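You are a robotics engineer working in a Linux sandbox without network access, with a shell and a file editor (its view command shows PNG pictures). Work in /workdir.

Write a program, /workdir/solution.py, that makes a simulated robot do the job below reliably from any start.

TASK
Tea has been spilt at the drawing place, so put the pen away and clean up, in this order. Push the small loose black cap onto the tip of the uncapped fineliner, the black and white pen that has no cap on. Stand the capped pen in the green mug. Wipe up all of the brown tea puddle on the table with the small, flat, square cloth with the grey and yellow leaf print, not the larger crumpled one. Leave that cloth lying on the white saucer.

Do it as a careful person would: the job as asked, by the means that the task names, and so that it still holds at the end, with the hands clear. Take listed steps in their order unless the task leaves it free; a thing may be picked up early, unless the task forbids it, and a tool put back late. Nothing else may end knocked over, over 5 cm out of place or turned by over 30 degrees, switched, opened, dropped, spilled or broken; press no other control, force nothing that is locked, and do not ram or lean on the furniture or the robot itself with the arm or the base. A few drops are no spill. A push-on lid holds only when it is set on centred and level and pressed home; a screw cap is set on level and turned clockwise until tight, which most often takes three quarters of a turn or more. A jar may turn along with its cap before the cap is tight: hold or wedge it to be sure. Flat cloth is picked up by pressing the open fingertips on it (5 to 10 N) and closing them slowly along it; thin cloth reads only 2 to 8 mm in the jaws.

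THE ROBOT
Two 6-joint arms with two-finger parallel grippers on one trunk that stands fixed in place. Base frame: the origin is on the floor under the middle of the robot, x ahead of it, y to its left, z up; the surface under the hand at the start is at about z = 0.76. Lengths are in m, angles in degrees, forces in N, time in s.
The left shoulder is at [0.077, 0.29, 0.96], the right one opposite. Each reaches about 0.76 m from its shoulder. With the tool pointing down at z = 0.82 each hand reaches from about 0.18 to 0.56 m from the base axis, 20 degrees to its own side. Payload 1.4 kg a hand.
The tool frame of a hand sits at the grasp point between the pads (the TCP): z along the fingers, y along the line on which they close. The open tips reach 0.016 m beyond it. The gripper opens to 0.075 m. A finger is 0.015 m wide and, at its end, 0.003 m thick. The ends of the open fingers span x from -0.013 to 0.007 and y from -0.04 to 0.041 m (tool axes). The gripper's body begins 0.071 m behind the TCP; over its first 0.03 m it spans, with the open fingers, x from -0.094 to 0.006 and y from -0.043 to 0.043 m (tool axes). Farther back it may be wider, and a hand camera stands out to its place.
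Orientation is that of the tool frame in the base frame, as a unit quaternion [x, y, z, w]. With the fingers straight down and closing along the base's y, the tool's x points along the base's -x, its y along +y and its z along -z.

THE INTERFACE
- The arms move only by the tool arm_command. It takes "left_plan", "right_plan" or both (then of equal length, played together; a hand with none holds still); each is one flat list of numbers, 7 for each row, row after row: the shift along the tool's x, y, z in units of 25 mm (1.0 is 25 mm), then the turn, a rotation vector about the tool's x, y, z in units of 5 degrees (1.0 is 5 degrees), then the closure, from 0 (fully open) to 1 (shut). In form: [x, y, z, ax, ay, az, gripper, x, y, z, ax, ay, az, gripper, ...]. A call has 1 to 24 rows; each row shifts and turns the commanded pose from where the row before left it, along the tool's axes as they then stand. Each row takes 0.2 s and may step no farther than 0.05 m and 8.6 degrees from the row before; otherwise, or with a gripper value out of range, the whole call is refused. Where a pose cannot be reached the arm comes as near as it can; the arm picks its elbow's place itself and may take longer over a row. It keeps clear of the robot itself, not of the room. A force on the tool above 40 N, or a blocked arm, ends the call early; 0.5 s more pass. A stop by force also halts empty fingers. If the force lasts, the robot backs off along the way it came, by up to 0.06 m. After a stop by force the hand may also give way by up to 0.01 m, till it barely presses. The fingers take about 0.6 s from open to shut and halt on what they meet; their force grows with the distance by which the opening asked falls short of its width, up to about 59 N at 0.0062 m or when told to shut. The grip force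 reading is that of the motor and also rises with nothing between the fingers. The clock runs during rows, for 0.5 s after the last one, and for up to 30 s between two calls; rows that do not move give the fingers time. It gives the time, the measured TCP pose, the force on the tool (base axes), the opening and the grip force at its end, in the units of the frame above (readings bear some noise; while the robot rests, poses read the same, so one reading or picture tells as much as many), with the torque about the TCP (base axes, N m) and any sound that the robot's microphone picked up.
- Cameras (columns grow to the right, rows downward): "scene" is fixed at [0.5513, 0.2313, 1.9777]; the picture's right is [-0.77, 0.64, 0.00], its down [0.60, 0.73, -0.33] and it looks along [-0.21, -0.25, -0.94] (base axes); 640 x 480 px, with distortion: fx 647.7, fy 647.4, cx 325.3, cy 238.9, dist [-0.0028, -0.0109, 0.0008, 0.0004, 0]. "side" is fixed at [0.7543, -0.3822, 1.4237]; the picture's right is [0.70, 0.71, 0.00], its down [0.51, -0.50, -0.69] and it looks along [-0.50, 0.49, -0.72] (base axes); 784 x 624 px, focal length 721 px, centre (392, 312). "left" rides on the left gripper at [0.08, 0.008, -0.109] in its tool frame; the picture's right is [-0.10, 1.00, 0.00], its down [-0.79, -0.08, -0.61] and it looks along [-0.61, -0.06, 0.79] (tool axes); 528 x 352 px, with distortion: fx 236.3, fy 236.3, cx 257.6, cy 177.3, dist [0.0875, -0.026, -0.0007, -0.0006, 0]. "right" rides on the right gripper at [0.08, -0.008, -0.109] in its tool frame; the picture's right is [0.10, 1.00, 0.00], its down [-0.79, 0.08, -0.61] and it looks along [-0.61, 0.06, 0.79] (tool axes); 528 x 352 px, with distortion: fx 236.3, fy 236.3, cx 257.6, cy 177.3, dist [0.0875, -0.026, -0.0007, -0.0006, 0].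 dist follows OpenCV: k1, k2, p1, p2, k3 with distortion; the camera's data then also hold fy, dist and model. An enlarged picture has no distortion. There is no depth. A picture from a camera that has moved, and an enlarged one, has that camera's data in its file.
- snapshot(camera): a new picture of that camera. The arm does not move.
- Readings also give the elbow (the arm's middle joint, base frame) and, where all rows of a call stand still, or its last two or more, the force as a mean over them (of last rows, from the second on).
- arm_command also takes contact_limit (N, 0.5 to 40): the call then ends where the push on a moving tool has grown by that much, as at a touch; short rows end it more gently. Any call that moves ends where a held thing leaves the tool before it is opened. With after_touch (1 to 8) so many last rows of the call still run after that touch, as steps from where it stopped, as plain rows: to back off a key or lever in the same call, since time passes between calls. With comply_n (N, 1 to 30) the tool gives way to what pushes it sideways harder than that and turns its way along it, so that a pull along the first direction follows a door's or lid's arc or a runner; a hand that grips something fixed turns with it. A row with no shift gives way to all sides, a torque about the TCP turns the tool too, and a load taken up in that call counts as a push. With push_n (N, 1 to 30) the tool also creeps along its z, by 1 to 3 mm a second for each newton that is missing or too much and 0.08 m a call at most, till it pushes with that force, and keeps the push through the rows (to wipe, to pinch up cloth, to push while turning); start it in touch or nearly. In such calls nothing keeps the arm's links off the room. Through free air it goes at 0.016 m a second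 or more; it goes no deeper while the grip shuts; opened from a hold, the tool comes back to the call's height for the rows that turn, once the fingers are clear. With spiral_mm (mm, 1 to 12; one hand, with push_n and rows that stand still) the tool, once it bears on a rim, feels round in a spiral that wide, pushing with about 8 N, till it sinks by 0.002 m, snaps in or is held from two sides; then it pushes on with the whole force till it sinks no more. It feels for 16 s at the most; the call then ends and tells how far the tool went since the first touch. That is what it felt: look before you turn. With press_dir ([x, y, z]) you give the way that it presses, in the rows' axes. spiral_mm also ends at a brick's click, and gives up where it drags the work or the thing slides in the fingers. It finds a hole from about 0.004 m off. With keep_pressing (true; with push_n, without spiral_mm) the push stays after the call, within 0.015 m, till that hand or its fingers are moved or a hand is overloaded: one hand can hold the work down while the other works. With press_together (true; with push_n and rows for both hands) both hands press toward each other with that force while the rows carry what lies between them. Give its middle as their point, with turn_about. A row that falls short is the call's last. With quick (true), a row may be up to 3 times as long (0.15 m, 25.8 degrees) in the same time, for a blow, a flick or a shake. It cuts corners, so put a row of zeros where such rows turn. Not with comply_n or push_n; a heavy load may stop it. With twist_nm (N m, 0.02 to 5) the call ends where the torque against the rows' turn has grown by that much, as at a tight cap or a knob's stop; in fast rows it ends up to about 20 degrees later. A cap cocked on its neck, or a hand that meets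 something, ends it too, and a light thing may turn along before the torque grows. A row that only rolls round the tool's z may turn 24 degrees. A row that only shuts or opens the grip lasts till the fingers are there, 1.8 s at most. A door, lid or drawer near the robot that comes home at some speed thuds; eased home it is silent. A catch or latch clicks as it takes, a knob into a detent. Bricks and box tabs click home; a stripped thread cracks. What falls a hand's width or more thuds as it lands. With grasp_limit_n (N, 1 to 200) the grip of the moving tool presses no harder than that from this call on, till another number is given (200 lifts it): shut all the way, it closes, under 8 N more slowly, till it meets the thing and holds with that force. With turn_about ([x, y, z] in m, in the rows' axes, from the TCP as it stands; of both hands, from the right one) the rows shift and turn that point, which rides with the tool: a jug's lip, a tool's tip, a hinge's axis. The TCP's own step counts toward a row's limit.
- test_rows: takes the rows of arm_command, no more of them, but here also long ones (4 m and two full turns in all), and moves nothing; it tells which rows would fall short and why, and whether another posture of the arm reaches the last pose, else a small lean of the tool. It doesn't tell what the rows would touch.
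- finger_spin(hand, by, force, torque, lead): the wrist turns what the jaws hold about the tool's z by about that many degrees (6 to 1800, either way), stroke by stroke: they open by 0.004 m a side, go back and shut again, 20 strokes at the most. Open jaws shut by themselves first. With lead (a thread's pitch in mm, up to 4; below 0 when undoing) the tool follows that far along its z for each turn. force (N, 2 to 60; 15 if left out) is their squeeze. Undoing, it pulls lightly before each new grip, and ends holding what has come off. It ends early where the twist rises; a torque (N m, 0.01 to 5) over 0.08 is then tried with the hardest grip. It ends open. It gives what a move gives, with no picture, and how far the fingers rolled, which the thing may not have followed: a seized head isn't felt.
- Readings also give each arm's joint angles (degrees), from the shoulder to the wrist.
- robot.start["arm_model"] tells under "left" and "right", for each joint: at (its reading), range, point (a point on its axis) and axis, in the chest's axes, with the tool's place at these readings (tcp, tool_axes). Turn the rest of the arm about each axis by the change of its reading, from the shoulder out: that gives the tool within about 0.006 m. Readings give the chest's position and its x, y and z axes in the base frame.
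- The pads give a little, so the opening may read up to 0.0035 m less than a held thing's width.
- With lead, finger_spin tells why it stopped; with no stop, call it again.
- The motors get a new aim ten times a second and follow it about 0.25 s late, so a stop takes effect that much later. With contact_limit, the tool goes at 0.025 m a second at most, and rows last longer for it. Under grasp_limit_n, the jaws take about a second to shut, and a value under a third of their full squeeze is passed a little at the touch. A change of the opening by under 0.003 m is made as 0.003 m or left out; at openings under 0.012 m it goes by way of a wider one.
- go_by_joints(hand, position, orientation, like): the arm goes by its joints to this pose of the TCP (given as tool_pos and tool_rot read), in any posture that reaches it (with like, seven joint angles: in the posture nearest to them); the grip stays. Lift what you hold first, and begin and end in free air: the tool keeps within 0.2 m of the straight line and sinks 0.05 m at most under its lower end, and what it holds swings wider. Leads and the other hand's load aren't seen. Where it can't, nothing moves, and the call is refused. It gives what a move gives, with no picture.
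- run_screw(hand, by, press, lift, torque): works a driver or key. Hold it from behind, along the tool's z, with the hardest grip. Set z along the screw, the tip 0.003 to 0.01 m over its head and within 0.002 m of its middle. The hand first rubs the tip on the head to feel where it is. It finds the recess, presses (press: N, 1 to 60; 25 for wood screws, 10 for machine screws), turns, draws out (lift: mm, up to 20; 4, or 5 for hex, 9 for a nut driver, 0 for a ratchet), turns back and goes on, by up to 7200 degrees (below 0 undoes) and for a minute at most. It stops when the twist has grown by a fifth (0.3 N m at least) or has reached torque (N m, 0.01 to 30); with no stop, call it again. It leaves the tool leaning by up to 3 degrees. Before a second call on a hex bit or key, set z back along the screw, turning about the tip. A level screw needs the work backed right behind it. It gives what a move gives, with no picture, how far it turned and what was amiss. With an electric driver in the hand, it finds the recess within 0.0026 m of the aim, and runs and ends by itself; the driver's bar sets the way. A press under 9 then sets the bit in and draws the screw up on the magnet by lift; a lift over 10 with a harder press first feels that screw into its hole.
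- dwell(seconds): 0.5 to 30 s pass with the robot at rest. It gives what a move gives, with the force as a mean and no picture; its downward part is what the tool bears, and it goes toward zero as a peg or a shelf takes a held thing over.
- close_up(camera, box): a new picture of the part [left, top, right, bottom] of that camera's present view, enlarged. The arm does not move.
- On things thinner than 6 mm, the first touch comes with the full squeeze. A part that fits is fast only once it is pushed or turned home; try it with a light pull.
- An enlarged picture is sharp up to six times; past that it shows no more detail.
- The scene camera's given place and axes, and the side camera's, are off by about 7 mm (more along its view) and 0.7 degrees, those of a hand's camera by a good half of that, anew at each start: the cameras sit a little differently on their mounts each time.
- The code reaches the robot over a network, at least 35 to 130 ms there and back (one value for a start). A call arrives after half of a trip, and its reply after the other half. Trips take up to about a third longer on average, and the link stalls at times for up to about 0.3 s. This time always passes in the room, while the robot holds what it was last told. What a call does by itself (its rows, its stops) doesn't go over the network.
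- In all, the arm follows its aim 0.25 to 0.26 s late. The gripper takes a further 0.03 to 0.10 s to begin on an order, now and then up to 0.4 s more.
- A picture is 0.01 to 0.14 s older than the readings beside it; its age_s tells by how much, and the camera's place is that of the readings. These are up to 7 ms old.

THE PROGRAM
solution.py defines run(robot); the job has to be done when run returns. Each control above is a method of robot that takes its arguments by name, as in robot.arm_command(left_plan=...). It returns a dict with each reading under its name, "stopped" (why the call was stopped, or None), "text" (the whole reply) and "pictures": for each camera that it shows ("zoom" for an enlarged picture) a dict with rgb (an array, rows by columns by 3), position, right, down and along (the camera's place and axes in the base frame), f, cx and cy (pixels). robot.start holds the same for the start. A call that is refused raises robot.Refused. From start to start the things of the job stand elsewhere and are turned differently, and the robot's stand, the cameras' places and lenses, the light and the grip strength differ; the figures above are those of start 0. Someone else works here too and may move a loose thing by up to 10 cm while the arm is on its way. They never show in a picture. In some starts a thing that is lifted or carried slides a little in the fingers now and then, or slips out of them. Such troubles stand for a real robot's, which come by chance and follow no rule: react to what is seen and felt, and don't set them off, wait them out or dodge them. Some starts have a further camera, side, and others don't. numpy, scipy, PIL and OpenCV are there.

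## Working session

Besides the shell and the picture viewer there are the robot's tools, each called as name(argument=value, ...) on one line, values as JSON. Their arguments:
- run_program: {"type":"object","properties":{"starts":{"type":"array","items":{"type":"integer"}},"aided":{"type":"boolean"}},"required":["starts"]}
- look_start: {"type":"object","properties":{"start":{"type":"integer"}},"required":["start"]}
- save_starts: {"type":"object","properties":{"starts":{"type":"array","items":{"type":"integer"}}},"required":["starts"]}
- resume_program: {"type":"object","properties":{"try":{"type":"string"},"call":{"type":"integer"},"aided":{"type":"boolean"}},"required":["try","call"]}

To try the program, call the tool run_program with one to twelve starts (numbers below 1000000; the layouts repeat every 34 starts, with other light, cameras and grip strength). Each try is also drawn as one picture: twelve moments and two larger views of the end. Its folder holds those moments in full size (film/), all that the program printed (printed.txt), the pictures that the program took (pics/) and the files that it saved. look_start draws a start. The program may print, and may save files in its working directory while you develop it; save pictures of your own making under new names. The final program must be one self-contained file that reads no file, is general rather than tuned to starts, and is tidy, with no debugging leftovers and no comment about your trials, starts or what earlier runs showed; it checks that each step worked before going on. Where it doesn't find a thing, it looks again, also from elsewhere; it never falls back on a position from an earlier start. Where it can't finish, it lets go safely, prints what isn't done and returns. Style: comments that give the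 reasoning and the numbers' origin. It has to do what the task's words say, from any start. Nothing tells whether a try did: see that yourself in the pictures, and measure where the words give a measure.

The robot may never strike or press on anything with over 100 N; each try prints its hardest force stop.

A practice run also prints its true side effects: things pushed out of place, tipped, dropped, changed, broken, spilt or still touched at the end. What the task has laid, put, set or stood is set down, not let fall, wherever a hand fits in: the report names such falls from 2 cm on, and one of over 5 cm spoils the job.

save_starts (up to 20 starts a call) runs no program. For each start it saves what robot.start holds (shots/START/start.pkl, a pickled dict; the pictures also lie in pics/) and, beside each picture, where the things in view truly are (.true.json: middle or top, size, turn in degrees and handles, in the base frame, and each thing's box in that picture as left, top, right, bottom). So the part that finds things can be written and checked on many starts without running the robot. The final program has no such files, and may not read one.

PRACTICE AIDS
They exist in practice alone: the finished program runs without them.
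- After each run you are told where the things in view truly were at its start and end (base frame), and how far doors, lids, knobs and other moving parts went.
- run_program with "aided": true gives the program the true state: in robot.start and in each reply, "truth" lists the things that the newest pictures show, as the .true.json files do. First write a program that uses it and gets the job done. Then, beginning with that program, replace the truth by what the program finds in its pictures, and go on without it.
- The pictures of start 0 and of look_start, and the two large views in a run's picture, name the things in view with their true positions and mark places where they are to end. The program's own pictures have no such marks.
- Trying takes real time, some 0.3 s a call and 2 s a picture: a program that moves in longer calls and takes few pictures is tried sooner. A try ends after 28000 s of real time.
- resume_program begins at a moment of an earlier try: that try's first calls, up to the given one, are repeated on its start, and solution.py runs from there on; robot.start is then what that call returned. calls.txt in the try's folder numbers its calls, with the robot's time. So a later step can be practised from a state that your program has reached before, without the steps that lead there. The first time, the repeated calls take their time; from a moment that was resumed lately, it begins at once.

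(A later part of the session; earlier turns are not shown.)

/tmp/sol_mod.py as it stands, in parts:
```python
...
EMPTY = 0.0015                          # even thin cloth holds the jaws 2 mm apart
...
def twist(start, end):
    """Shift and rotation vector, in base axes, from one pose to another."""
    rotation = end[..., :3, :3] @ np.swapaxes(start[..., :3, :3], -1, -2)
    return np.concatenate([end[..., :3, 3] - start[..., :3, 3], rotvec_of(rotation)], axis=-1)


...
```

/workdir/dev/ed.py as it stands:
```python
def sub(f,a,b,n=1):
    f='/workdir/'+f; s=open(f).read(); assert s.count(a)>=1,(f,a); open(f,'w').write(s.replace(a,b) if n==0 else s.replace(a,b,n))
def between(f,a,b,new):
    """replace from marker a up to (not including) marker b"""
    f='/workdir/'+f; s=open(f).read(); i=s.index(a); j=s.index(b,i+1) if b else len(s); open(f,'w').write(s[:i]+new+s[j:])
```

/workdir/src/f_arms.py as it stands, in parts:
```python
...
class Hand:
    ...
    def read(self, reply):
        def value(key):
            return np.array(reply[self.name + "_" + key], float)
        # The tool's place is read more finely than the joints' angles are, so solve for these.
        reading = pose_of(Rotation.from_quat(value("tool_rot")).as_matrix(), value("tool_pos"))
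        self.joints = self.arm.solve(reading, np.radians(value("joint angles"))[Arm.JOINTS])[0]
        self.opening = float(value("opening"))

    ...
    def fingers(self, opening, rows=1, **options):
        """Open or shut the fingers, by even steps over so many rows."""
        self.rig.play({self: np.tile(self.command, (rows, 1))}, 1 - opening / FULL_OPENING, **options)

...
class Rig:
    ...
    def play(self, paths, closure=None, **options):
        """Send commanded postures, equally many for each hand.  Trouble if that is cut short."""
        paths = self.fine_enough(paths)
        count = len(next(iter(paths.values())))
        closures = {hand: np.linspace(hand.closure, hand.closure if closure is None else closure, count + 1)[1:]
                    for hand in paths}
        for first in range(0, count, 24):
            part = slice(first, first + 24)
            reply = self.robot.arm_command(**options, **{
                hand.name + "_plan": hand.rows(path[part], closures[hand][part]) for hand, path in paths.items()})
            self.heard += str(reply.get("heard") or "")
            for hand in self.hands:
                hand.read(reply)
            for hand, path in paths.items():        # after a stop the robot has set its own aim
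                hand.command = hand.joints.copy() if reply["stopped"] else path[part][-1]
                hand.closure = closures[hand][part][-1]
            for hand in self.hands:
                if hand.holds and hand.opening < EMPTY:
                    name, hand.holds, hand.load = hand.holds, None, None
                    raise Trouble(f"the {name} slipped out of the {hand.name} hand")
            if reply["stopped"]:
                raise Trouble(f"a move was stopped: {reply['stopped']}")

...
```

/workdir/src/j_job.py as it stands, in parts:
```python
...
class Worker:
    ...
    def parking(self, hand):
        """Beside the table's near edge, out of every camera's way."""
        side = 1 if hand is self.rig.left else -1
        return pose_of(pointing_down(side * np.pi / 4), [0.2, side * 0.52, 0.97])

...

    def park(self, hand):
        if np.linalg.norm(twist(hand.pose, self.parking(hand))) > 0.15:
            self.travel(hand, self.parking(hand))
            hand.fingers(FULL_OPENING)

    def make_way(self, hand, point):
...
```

View /workdir/v/a.png

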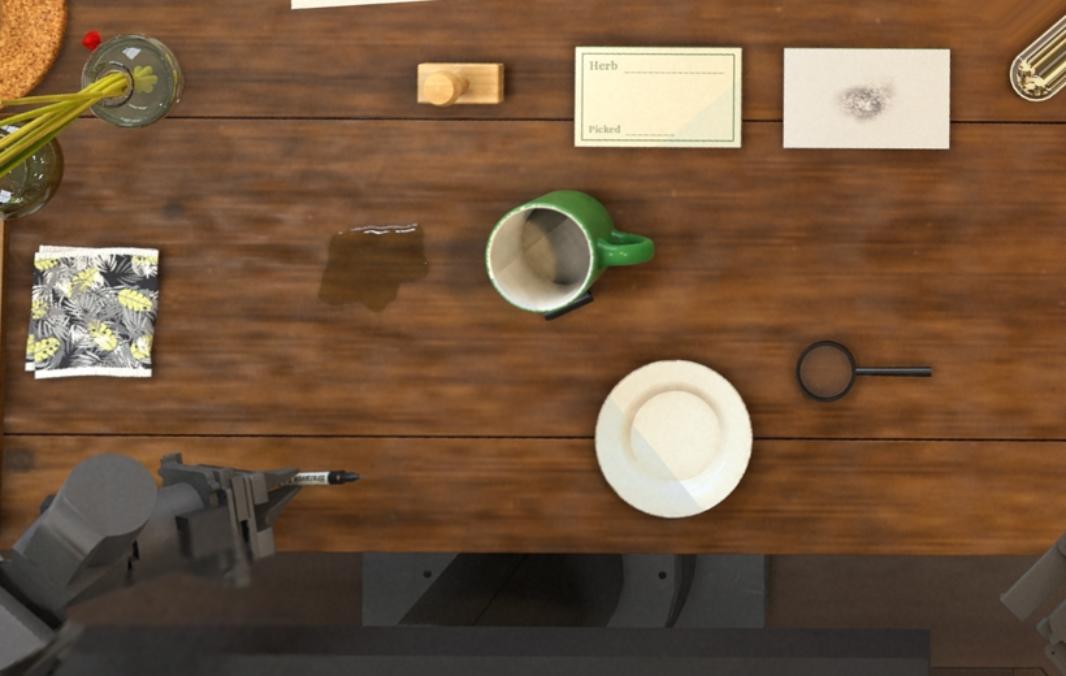

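```bash
cd /workdir && cat > /tmp/e.py <<'E'
exec(open('/workdir/dev/ed.py').read())
sub('src/f_arms.py','''            for hand in self.hands:
                if hand.holds and hand.opening < EMPTY:''','''            for hand in self.hands if closure is None else paths:       # let a grasp be finished first
                if hand.holds and hand.opening < EMPTY:''')
sub('src/j_job.py','''    def park(self, hand):
        if np.linalg.norm(twist(hand.pose, self.parking(hand))) > 0.15:
''','''    def park(self, hand):
        if hand.closure > 0.7:          # should something be left in the fingers, do not carry it off the table
            hand.fingers(0.03)
        if np.linalg.norm(twist(hand.pose, self.parking(hand))) > 0.15:
''')
E
python3 /tmp/e.py; grep -n '.\{113,\}' src/*.py | grep -v DEBUG | cut -c1-190; python3 -m pyflakes --version; python3 -m pycodestyle --version
```

```text
src/b_map.py:10:        lighter, redder = (blur(channel, 2) - np.median(channel[near]) for channel in (plan.light, plan.redness))
src/b_map.py:11:        bare = morph(plan.wood, cv2.MORPH_CLOSE, 25)                            # the pen and its cap will be gone
src/c_rods.py:101:            order = np.argsort(0.008 * np.log1p(draws ** 2).sum(axis=1) - np.nan_to_num(shares, nan=SEEN).mean(axis=0))
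src/c_rods.py:129:    width = 1 - cv2.remap(woodiness(view, pen.middle), pixels.astype(np.float32), None, cv2.INTER_LINEAR).mean(axis=1)
src/d_find.py:58:    odd = (plan.dullness() > 0.5) | (plan.redness < 0.6 * plan.wood_level(plan.redness)) | (np.abs(lighter) > 0.7)
src/d_find.py:70:        if doubt > 0.45 or np.percentile(edges[morph(spot, cv2.MORPH_GRADIENT, 3)], 75) < 0.2:      # a knot is soft
src/d_find.py:75:        for height, axis in [(CAP_LENGTH / 2, -UP), (ROD_RADIUS, np.append(directions[:, 1], 0.0))][:1 + long_enough]:
src/d_find.py:77:            fits.append(WHOLE_CAP.fit_on_table(Rod(middle + axis * CAP_LENGTH / 2, axis, CAP_LENGTH), [view], 0.001))
src/d_find.py:105:    passing = np.linalg.norm((plan.points + rays / rays[..., 2:] * heights - foot)[..., :2], axis=-1).min(axis=0)
src/f_arms.py:212:        ways, miss = self.arm.solve(shifted(start, (shift + inward)[:, None] * np.linspace(0, 1, 7)[1:, None]), self.joints)
src/f_arms.py:256:                hand.name + "_plan": hand.rows(path[part], closures[hand][part]) for hand, path in paths.items()})
src/h_room.py:11:FINGER_SPHERES = np.array([(-0.002, 0.5, 0.008, 0.009), (-0.008, 0.5, -0.008, 0.016), (-0.022, 0.35, -0.035, 0.026)])
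src/h_room.py:33:        links = np.stack([wrist_end, *np.linspace(wrist, elbow, 6), *np.linspace(elbow, shoulder, 5)[1:3]], axis=-2)
src/h_room.py:76:        order = np.argsort(np.sum(6 * np.maximum(1 - must, 0) ** 2, axis=0) + np.sum(np.clip(1 - should, 0, 2) ** 2, axis=0))
src/h_room.py:80:        tries = np.vstack([elite, np.clip(drawn + RANDOM.normal(0, narrowing * (high - low), drawn.shape), low, high)])
src/h_room.py:120:            posts += [("mug", mug.foot + reach * mug.handle, 0.012, MUG_HEIGHT - 0.01) for reach in (0.05, 0.065)]
src/h_room.py:127:        return [(name, foot, radius + MOVED * (name in self.doubted), height) for name, foot, radius, height in posts]
src/h_room.py:149:        gaps = [body.heights[..., body.rest].min(axis=-1), (np.linalg.norm(outside, axis=-1) - body.radii).min(axis=-1),
src/h_room.py:176:            return hand.joints + parts * (goal - hand.joints) + np.sin(np.pi * parts) ** 0.7 * bulge[..., None, :]
src/h_room.py:187:                should += [np.minimum(self.over_bare_wood(hand, body.poses), 1).mean(axis=1), 1.2 - lowest / 0.3]
src/h_room.py:194:    def axes_for(self, hand, spots, headings, leans=(10, 42), lean=20, rolls=(0, 0), liked=None, but=None, **options):
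src/h_room.py:203:            must, should = self.marks(Body.at(hand, placed(axes(tries)[:, None], FINGERTIP, spots), **options), but)
src/h_room.py:224:                       np.min([body.gap_to_sight(spot, camera) for spot in circle(point, 0.05, 6)], axis=0) / 0.03,
src/h_room.py:227:        return poses(search([(0.25, self.far - 0.07), (-0.42, 0.36), (0.05, 0.2), (-2.0, 2.0), (0, 45)], rate, 2000)[0])
src/h_room.py:239:            return holding(pen_hand.load, tries[..., :3] + depth * rising(heading, rise), heading, rise - tilt, roll)
src/h_room.py:295:            return holding(hand.load, front + level(way) * np.cos(rise)[..., None] * hand.load.length / 2, way, rise, roll)
src/h_room.py:301:            should += [1 - np.linalg.norm(tries[:, :2] - MIDDLE[:2], axis=1) / 0.2, 1 + (not upright) * tries[:, 3] / 0.3,
src/h_room.py:305:        return poses(search([(0.28, 0.55), (-0.3, 0.3), *np.radians([(-180, 180), rises, (-180, 180)])], rate, 3000)[0])
src/j_job.py:64:        if name in self.room.doubted and np.linalg.norm(middle_of(place) - middle_of(self.places[name])) < 0.005:
src/j_job.py:129:                points = np.vstack([circle(middle + height * UP, MUG_RADIUS - 0.009) for height in (0.01, MUG_HEIGHT)])
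src/j_job.py:204:            ways = [(rod, STANDING_GRIP, False)] if rod.stands else list(itertools.product(ends, backs, (False, True)))
src/j_job.py:223:            grasp = max(self.grasps(name, rod), key=lambda grasp: (serves(grasp.outcome()), not grasp.hand.holds, grasp.mark))
src/j_job.py:391:            return hand.name == "left" and hand.load.axis[0] < 0 and 0.065 < hand.load.front @ hand.load.axis < 0.095
src/j_job.py:462:        return self.room.axes_for(hand, spot, hand.bearing(spot) + np.array([-1.2, 1.2]), but="saucer", opening=FULL_OPENING,
src/j_job.py:468:        return self.room.axes_for(hand, middle + 0.8 * (rim - middle) + 0.005 * UP, hand.bearing(middle) + np.array([-1.5, 1.5]),
src/j_job.py:473:        return self.room.axes_for(hand, spot, hand.bearing(spot) + np.array([-1.5, 1.5]), but="saucer", opening=0.05)
src/j_job.py:509:            hand = max(marks, key=lambda hand: (*(mark > Room.ENOUGH for mark in marks[hand]), min(marks[hand])))
src/j_job.py:521:        lines = np.linspace((points @ ahead).max(), (points @ ahead).min(), 2 + int(np.ptp(points @ ahead) / 0.012))
src/j_job.py:526:                corners += [on_table(line * ahead + end * across, 0.005) for end in (near.min() - 0.005, near.max() + 0.005)[::(-1) ** k]]
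src/j_job.py:527:        spots = np.vstack([np.linspace(a, b, 2 + int(np.linalg.norm(b - a) / 0.01))[1:] for a, b in zip(corners, corners[1:])])
src/j_job.py:531:            bodies = (Body.at(hand, placed(axes, FINGERTIP, spots + height * UP), loaded=False) for height in (0, HOVER))
python3.13: No module named pyflakes
python3.13: No module named pycodestyle
```

```bash
cd /workdir && wc -l src/*.py && cat dev/build.py && cat dev/ed.py && ls bak
```

```text
   287 src/a_base.py
   118 src/b_map.py
   141 src/c_rods.py
   246 src/d_find.py
   282 src/f_arms.py
   127 src/g_eyes.py
   305 src/h_room.py
   632 src/j_job.py
  2138 total
import glob,sys,re
def plain(): return ''.join(open(f).read() for f in sorted(glob.glob('/workdir/src/*.py')))
def source(extra=()):
    return plain()+'\nDEBUG={}\n'+''.join('\n'+open('/workdir/dev/'+e).read() for e in extra)
def final():
    s=re.sub(r'(?m)^ *DEBUG.*\n','',plain()); assert 'DEBUG' not in s; compile(s,'s','exec'); return s
if __name__=='__main__':
    open('/workdir/solution.py','w').write(final() if sys.argv[1:]==['final'] else source(sys.argv[1:] or ['j.py','rec.py']))
def sub(f,a,b,n=1):
    f='/workdir/'+f; s=open(f).read(); assert s.count(a)>=1,(f,a); open(f,'w').write(s.replace(a,b) if n==0 else s.replace(a,b,n))
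def between(f,a,b,new):
    """replace from marker a up to (not including) marker b"""
    f='/workdir/'+f; s=open(f).read(); i=s.index(a); j=s.index(b,i+1) if b else len(s); open(f,'w').write(s[:i]+new+s[j:])
src_018
src_020
src_023
src_024b
src_025
```

```bash
cd /workdir && cp -r src bak/src_026 && cat src/a_base.py src/b_map.py
```

```text
"""Cap the fineliner, stand it in the mug, wipe up the tea and leave the cloth on the saucer.

The arms' readings are off by centimetres and degrees, far more than a 10 mm cap allows.  So the
scene camera first draws a map of the table top.  A hand's camera finds its own true pose by
matching the wood grain to that map, and all fine work is measured in pictures.
Lengths are in metres, forces in newtons, and angles in radians unless they are named degrees.
"""
import collections
import copy
import itertools

import cv2
import numpy as np
from scipy.interpolate import interp1d
from scipy.ndimage import map_coordinates
from scipy.optimize import least_squares
from scipy.spatial import cKDTree
from scipy.spatial.transform import Rotation

TABLE_Z = 0.76                          # given with the task
WORK_AREA = (0.16, 0.72, -0.52, 0.42)   # x and y limits: what the two hands can reach of the table
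MAP_AREA = (0.16, 0.80, -0.56, 0.46)    # the hand cameras see farther than the hands reach
MIDDLE = np.array([0.40, 0.0, TABLE_Z])  # both hands work well here
UP = np.array([0.0, 0.0, 1.0])
FULL_OPENING = 0.075
RANDOM = np.random.default_rng(0)       # for searches; a repeated one tries other draws
EMPTY = 0.0015                          # even thin cloth holds the jaws 2 mm apart

# Sizes of the things, measured in enlarged pictures.
ROD_RADIUS = 0.005                      # of the pen's barrel and of its cap
PEN_LENGTH = 0.120
PEN_SHOULDER = 0.023                    # where the barrel begins and the cap's mouth comes to rest
PEN_PROFILE = ((0.008, 0.0147, 0.0235, 0.0245), (0.0008, 0.0036, 0.0036, 0.0049))   # places and radii
CAP_LENGTH = 0.038
CAPPED_LENGTH = PEN_LENGTH + CAP_LENGTH - PEN_SHOULDER
MUG_RADIUS, MUG_HEIGHT, MUG_FLOOR = 0.039, 0.095, 0.007
SAUCER_RADIUS, SAUCER_HEIGHT = 0.060, 0.017
CLOTH_SIDE, CLOTH_HEIGHT = 0.098, 0.005

# A finger's outline as its own camera sees it, round the tip: tool x, y from the pad outward, tool z.
FINGER_OUTLINE = np.array([(-28, 0.6, -13), (-20, 0.6, 0), (-4, 0.6, 16), (6, 0.6, 16), (6, 3.1, 16),
                           (6, 6, 0), (6, 8.4, -12)]) / 1000


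class Trouble(Exception):
    """A step could not be done."""


# ---------------------------------------------------------------------------------- geometry

def unit(v):
    v = np.asarray(v, float)
    return v / np.linalg.norm(v, axis=-1, keepdims=True)


def turn(rotvec):
    """Rotation matrix (or matrices) of a rotation vector."""
    return Rotation.from_rotvec(np.reshape(rotvec, (-1, 3))).as_matrix().reshape(np.shape(rotvec) + (3,))


def rotvec_of(matrix):
    return Rotation.from_matrix(matrix.reshape(-1, 3, 3)).as_rotvec().reshape(matrix.shape[:-1])


def level(heading):
    """Horizontal unit vector."""
    return np.stack([np.cos(heading), np.sin(heading), 0.0 * heading], axis=-1)


def rising(heading, rise):
    """Unit vector (or vectors) that points so far above the horizontal."""
    return level(heading) * np.cos(rise)[..., None] + UP * np.sin(rise)[..., None]


def circle(centre, radius, count=24):
    return centre + radius * level(np.arange(count) * 2 * np.pi / count)


def heading_of(v):
    return np.arctan2(v[1], v[0])


def on_table(xy, height=0.0):
    return np.array([xy[0], xy[1], TABLE_Z + height])


def angle_between(a, b):
    return np.arctan2(np.linalg.norm(np.cross(a, b)), np.dot(a, b))


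def swing(a, b):
    """The shortest rotation that takes direction a to direction b."""
    axis = np.cross(a, b)
    size = np.linalg.norm(axis)
    return np.eye(3) if size < 1e-9 else turn(axis / size * angle_between(a, b))


def basis(first, second):
    """Right-handed axes (as columns): along `first`, then as near to `second` as can be."""
    first = unit(first)
    second = unit(second - first * np.sum(first * second, axis=-1, keepdims=True))
    return np.stack([first, second, np.cross(first, second)], axis=-1)


def pose_of(rotation, position):
    """A pose as a 4 x 4 matrix (or a stack of them)."""
    pose = np.zeros(np.broadcast_shapes(np.shape(rotation)[:-2], np.shape(position)[:-1]) + (4, 4))
    pose[..., :3, :3], pose[..., :3, 3], pose[..., 3, 3] = rotation, position, 1.0
    return pose


def placed(rotation, tool_point, target):
    """The pose with these axes that puts a point of the tool's frame on the target."""
    return pose_of(rotation, target - rotation @ np.asarray(tool_point, float))


def apply(pose, points):
    """Points of a pose's frame in the base frame: one pose and any points, or any poses and one point."""
    return (pose[..., :3, :3] @ np.asarray(points, float)[..., None])[..., 0] + pose[..., :3, 3]


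def twist(start, end):
    """Shift and rotation vector, in base axes, from one pose to another."""
    rotation = end[..., :3, :3] @ np.swapaxes(start[..., :3, :3], -1, -2)
    return np.concatenate([end[..., :3, 3] - start[..., :3, 3], rotvec_of(rotation)], axis=-1)


def twisted(pose, change):
    return pose_of(turn(change[..., 3:]) @ pose[..., :3, :3], pose[..., :3, 3] + change[..., :3])


def shifted(pose, shift):
    return pose_of(pose[..., :3, :3], pose[..., :3, 3] + shift)


def pointing_down(heading, lean_degrees=0.0):
    """Tool axes with the fingers down and leaning forward, the camera behind them."""
    ahead = level(heading)
    side = np.cross(UP, ahead)
    upright = np.stack([-ahead, side, np.cross(side, ahead)], axis=-1)
    return turn(-side * np.radians(lean_degrees)[..., None]) @ upright


# ---------------------------------------------------------------------------------- pictures

def blur(image, sigma):
    return cv2.GaussianBlur(image, (0, 0), sigma)


def blur_within(image, mask, sigma):
    """Local mean over the pixels of `mask` alone."""
    weight = mask.astype(np.float32)
    if image.ndim == 3:
        return blur(image * weight[..., None], sigma) / (blur(weight, sigma)[..., None] + 1e-6)
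    return blur(image * weight, sigma) / (blur(weight, sigma) + 1e-6)


def morph(mask, operation, size):
    disc = cv2.getStructuringElement(cv2.MORPH_ELLIPSE, (size, size))
    return cv2.morphologyEx(mask.astype(np.uint8), operation, disc) > 0


def ramp(values, zero, one):
    return np.clip((values - zero) / (one - zero), 0, 1).astype(np.float32)


def blobs(mask, least):
    """The connected parts of a mask that have at least so many pixels, largest first."""
    count, labels, stats, _ = cv2.connectedComponentsWithStats(mask.astype(np.uint8))
    order = sorted(range(1, count), key=lambda k: -stats[k, cv2.CC_STAT_AREA])
    return [labels == k for k in order if stats[k, cv2.CC_STAT_AREA] >= least]


def brownness(rgb):
    red, _, blue = np.moveaxis(rgb.astype(np.float32), -1, 0)
    return np.maximum(red - blue, 0) / np.sqrt(red + 20)


class View:
    """A picture with its camera.  The pose can be corrected after the picture was taken."""

    def __init__(self, picture):
        self.rgb = np.asarray(picture["rgb"])
        self.position = np.array(picture["position"], float)
        axes = np.column_stack([picture["right"], picture["down"], picture["along"]])
        self.axes = Rotation.from_matrix(axes).as_matrix()
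        self.focal = np.array([picture["f"], picture.get("fy", picture["f"])], float)
        self.centre = np.array([picture["cx"], picture["cy"]], float) - 0.5   # as array indices
        self.dist = np.array(picture.get("dist", np.zeros(5)), float)
        self.hidden = None              # pixels that show the camera's own gripper

    @property
    def size(self):
        return np.array(self.rgb.shape[1::-1])

    @property
    def pose(self):
        return pose_of(self.axes, self.position)

    @pose.setter
    def pose(self, pose):
        self.axes, self.position = pose[:3, :3], pose[:3, 3]

    def project(self, points):
        local = (np.asarray(points) - self.position) @ self.axes
        flat = local[..., :2] / np.maximum(local[..., 2:], 1e-3)
        if self.dist.any():
            k1, k2, p1, p2, _ = self.dist
            x, y = flat[..., 0], flat[..., 1]
            r2 = np.minimum(x * x + y * y, 2.5)     # the polynomial folds back beyond the corners
            gain = 1 + k1 * r2 + k2 * r2 * r2
            flat = np.stack([x * gain + 2 * p1 * x * y + p2 * (r2 + 2 * x * x),
                             y * gain + p1 * (r2 + 2 * y * y) + 2 * p2 * x * y], axis=-1)
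        return flat * self.focal + self.centre

    def sample(self, points):
        """Colours at a 2-d grid of points in space, and which of them the camera sees."""
        pixels = np.clip(self.project(points), -10, 10000).astype(np.float32)
        seen = np.all((pixels >= 0) & (pixels <= self.size - 1), axis=-1)
        seen &= (points - self.position) @ self.axes[:, 2] > 0.02
        if self.hidden is not None:
            seen &= cv2.remap(self.hidden.astype(np.uint8), pixels, None, cv2.INTER_NEAREST) == 0
        colours = cv2.remap(self.rgb.astype(np.float32), pixels, None, cv2.INTER_LINEAR,
                            borderMode=cv2.BORDER_REPLICATE)
        return colours, seen

    def pixel_size(self, point):
        return np.linalg.norm(point - self.position) / self.focal[0]


class Plan:
    """A view redrawn from straight above on a level plane; rows run along x, columns along y."""

    def __init__(self, view, area, height=0.0, step=0.001):
        self.view, self.step, self.origin = view, step, np.array([area[0], area[2]])
        x, y = np.meshgrid(np.arange(area[0], area[1], step), np.arange(area[2], area[3], step),
                           indexing="ij")
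        self.points = np.dstack([x, y, np.full(x.shape, TABLE_Z + height)])
        self.rgb, self.seen = view.sample(self.points)
        offset = self.points - view.position
        stretch = np.sum(offset ** 2, axis=2) / np.abs(offset[..., 2]) / view.focal[0]
        self.seen &= stretch < 0.006    # a pixel that covers more than 6 mm shows nothing of use
        red, green, blue = np.log(self.rgb + 8).transpose(2, 0, 1)
        self.light = np.log(self.rgb.mean(axis=2) + 8)
        self.warmth, self.redness, self.yellowness = red - blue, red - green, green - blue
        brown = (self.warmth > 0.14) & (self.redness > 0.05) & (self.rgb.mean(axis=2) < 215)
        self.wood = morph(morph(brown, cv2.MORPH_CLOSE, 5), cv2.MORPH_ERODE, 5) & self.seen
        if self.wood.any():             # in warm light white things pass for brown, but far less so
            pale = self.redness < 0.4 * np.percentile(self.redness[self.wood], 70)
            self.wood &= ~morph(morph(pale, cv2.MORPH_OPEN, 3), cv2.MORPH_DILATE, 5)

    def xy(self, row, column):
        return self.origin + np.array([row, column], float) * self.step

    def index(self, points):
        return (np.asarray(points)[..., :2] - self.origin) / self.step

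    def wood_level(self, channel, spread=0.02):
        """What the channel reads on the bare wood round each pixel."""
        if not self.wood.any():
            return np.full(channel.shape, channel.mean(), np.float32)
        small = [cv2.resize(a, None, fx=0.25, fy=0.25, interpolation=cv2.INTER_AREA)
                 for a in (channel * self.wood, self.wood.astype(np.float32))]
        total, weight = (blur(a, spread / self.step / 4) for a in small)
        local = (total + 0.01 * np.median(channel[self.wood])) / (weight + 0.01)
        return cv2.resize(local.astype(np.float32), channel.shape[::-1])

    def dullness(self):
        """1 on black, grey and white things; shadows and knots keep more of the wood's brown."""
        brown = brownness(self.rgb)
        return ramp(brown / np.maximum(self.wood_level(brown), 1), 0.65, 0.35) * self.seen

    def whiteness(self):
        lighter = ramp(self.light - self.wood_level(self.light), 0.1, 0.5)
        greyer = ramp(self.warmth / np.maximum(self.wood_level(self.warmth), 0.1), 0.8, 0.5)
        return lighter * greyer * self.seen

    def grain(self):
        """The wood's pattern at 1 to 6 mm, of even contrast whatever the light and the glare."""
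        matt = np.log(np.maximum(self.rgb[..., 0] - 0.65 * self.rgb[..., 2], 0) + 10)     # the sheen is white
        detail = blur_within(matt, self.wood, 1.2) - blur_within(matt, self.wood, 6)
        contrast = np.sqrt(blur_within(detail * detail, self.wood, 6) + 0.012 ** 2)
        return (detail / contrast * self.wood).astype(np.float32)


def area_round(point, reach):
    return (point[0] - reach, point[0] + reach, point[1] - reach, point[1] + reach)


class TableMap:
    """The wood grain as the scene camera saw it.  Its frame is the one that all work is done in."""

    def __init__(self, view):
        self.plan = plan = Plan(view, MAP_AREA)
        self.grain = plan.grain()
        near = plan.wood & (np.linalg.norm(plan.points - MIDDLE, axis=2) < 0.15)
        lighter, redder = (blur(channel, 2) - np.median(channel[near]) for channel in (plan.light, plan.redness))
        bare = morph(plan.wood, cv2.MORPH_CLOSE, 25)                            # the pen and its cap will be gone
        bare &= ~morph(lighter > 0.45, cv2.MORPH_OPEN, 15)                      # things of paler wood
        bare &= ~morph((lighter < 0) & (redder < -0.3 * plan.redness), cv2.MORPH_OPEN, 25)      # the floor
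        self.bare = cv2.distanceTransform(bare.astype(np.uint8), cv2.DIST_L2, 3) * self.plan.step

    def bare_under(self, points):
        """How far the wood is bare all round the spots under these points."""
        return map_coordinates(self.bare, np.moveaxis(self.plan.index(points)[None], -1, 0), order=1)[0]

    def bare_behind(self, points, camera):
        """How far round the points a camera sees nothing but bare wood behind them."""
        rays = points - camera
        farther = (TABLE_Z - camera[..., 2:]) / np.minimum(rays[..., 2:], -1e-3)
        return self.bare_under(camera + rays * farther) / np.maximum(farther[..., 0], 1)

    def shows_wood(self, view, points):
        """The share of the points that have bare wood behind them in the view: nothing can be there."""
        smooth = copy.copy(view)
        smooth.rgb = blur(view.rgb.astype(np.float32), 1.0)

        def redness(points):
            colours, seen = (values[0] for values in smooth.sample(points[None]))
            return np.log((colours[:, 0] + 8) / (colours[:, 1] + 8)) * (seen & (colours[:, 0] > 50))
        wood = redness(self.plan.points[::8, ::8][self.bare[::8, ::8] > 0.02])
        usual = np.percentile(wood[wood > 0], 70) if np.any(wood > 0) else np.inf
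        return np.mean(redness(points) > max(0.75 * usual, 0.22))      # lamplit white stays below 0.22

    def locate(self, view):
        """Correct the view's pose until its grain lies on the map's.  False if it will not."""
        given = view.pose
        pivot = given[:3, 3] + 0.135 * given[:3, 2]         # a hand's error turns about its fingers
        spread = np.array([0.012] * 3 + [0.06] * 3)         # how far off the given pose may be

        def pose(change):
            rotation = turn(change[3:])
            return pose_of(rotation @ given[:3, :3], pivot + change[:3] + rotation @ (given[:3, 3] - pivot))

        def misses(change):
            camera = pose(change)
            world = rays @ camera[:3, :3].T
            return camera[:2, 3] + world[:, :2] * ((TABLE_Z - camera[2, 3]) / world[:, 2:]) - spots

        def residuals(change, chosen=slice(None)):
            weighted = np.einsum("nij,nj->ni", weights[chosen], misses(change)[chosen])
            return np.append(weighted / 0.0003, change / spread)

        change = np.zeros(6)
        for search, half, stride in ((40, 22, 16), (10, 16, 14), (4, 14, 12)):      # in mm
            view.pose = pose(change)
            rays, spots, weights = self.matches(view, search, half, stride)
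            if len(rays) < 12:
                view.pose = given
                return False
            chosen = slice(None)
            if not change.any():
                change, chosen = self.consensus(misses, spread)
            change = least_squares(residuals, change, args=(chosen,), loss="cauchy", f_scale=2).x
        agreeing = np.linalg.norm(misses(change), axis=1) < 0.0015
        DEBUG['locate'] = (int(agreeing.sum()), len(agreeing))
        found = bool(agreeing.sum() >= 25 + 0.2 * len(agreeing))      # a fifth agree by chance
        view.pose = pose(change) if found else given
        return found

    def matches(self, view, search, half, stride):
        """For patches of the view: their ray, their place on the map, and how sharp that is."""
        plan = Plan(view, MAP_AREA)
        grain = plan.grain()
        filled = cv2.blur(plan.wood.astype(np.float32), (2 * half + 1, 2 * half + 1))
        padded = np.pad(self.grain, search)
        rays, spots, weights = [], [], []
        for i, j in itertools.product(*(range(half, n - half, stride) for n in grain.shape)):
            if filled[i, j] < 0.7:
                continue
            window = padded[i - half:i + half + 2 * search + 1, j - half:j + half + 2 * search + 1]
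            fit = cv2.matchTemplate(window, grain[i - half:i + half + 1, j - half:j + half + 1],
                                    cv2.TM_CCORR_NORMED)
            peak, (a, b) = best_place(fit)
            if peak < 0.4 or min(a, b) == 0 or max(a, b) == 2 * search:
                continue
            # The peak's curvature: grain fixes a patch well across its streaks, poorly along them.
            near = fit[a - 1:a + 2, b - 1:b + 2].astype(float)
            mixed = (near[0, 2] + near[2, 0] - near[0, 0] - near[2, 2]) / 4
            curvature = np.array([[2 * peak - near[0, 1] - near[2, 1], mixed],
                                  [mixed, 2 * peak - near[1, 0] - near[1, 2]]])
            if np.linalg.eigvalsh(curvature)[0] < 1e-3:
                continue
            slope = np.array([near[2, 1] - near[0, 1], near[1, 2] - near[1, 0]]) / 2
            offset = np.array([a, b]) - search + np.clip(np.linalg.solve(curvature, slope), -1, 1)
            rays.append((plan.points[i, j] - view.position) @ view.axes)
            spots.append(plan.xy(i, j) + offset * plan.step)
            weights.append(np.linalg.cholesky(curvature / (1.05 - peak)).T)
        return np.array(rays), np.array(spots), np.array(weights)

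    @staticmethod
    def consensus(misses, spread):
        """Of the pose changes that three matches suggest, the one that most matches agree with."""
        start = misses(np.zeros(6))
        slopes = np.stack([(misses(1e-4 * step) - start) / 1e-4 for step in np.eye(6)], axis=-1)
        prior = np.diag((0.002 / spread) ** 2)
        best = (-1, None, None)
        for _ in range(500):
            three = RANDOM.choice(len(start), 3, replace=False)
            rows = slopes[three].reshape(6, 6)
            change = -np.linalg.solve(rows.T @ rows + prior, rows.T @ start[three].ravel())
            agreeing = np.linalg.norm(start + slopes @ change, axis=1) < 0.004
            if agreeing.sum() > best[0]:
                best = (agreeing.sum(), change, agreeing)
        return best[1:]
```

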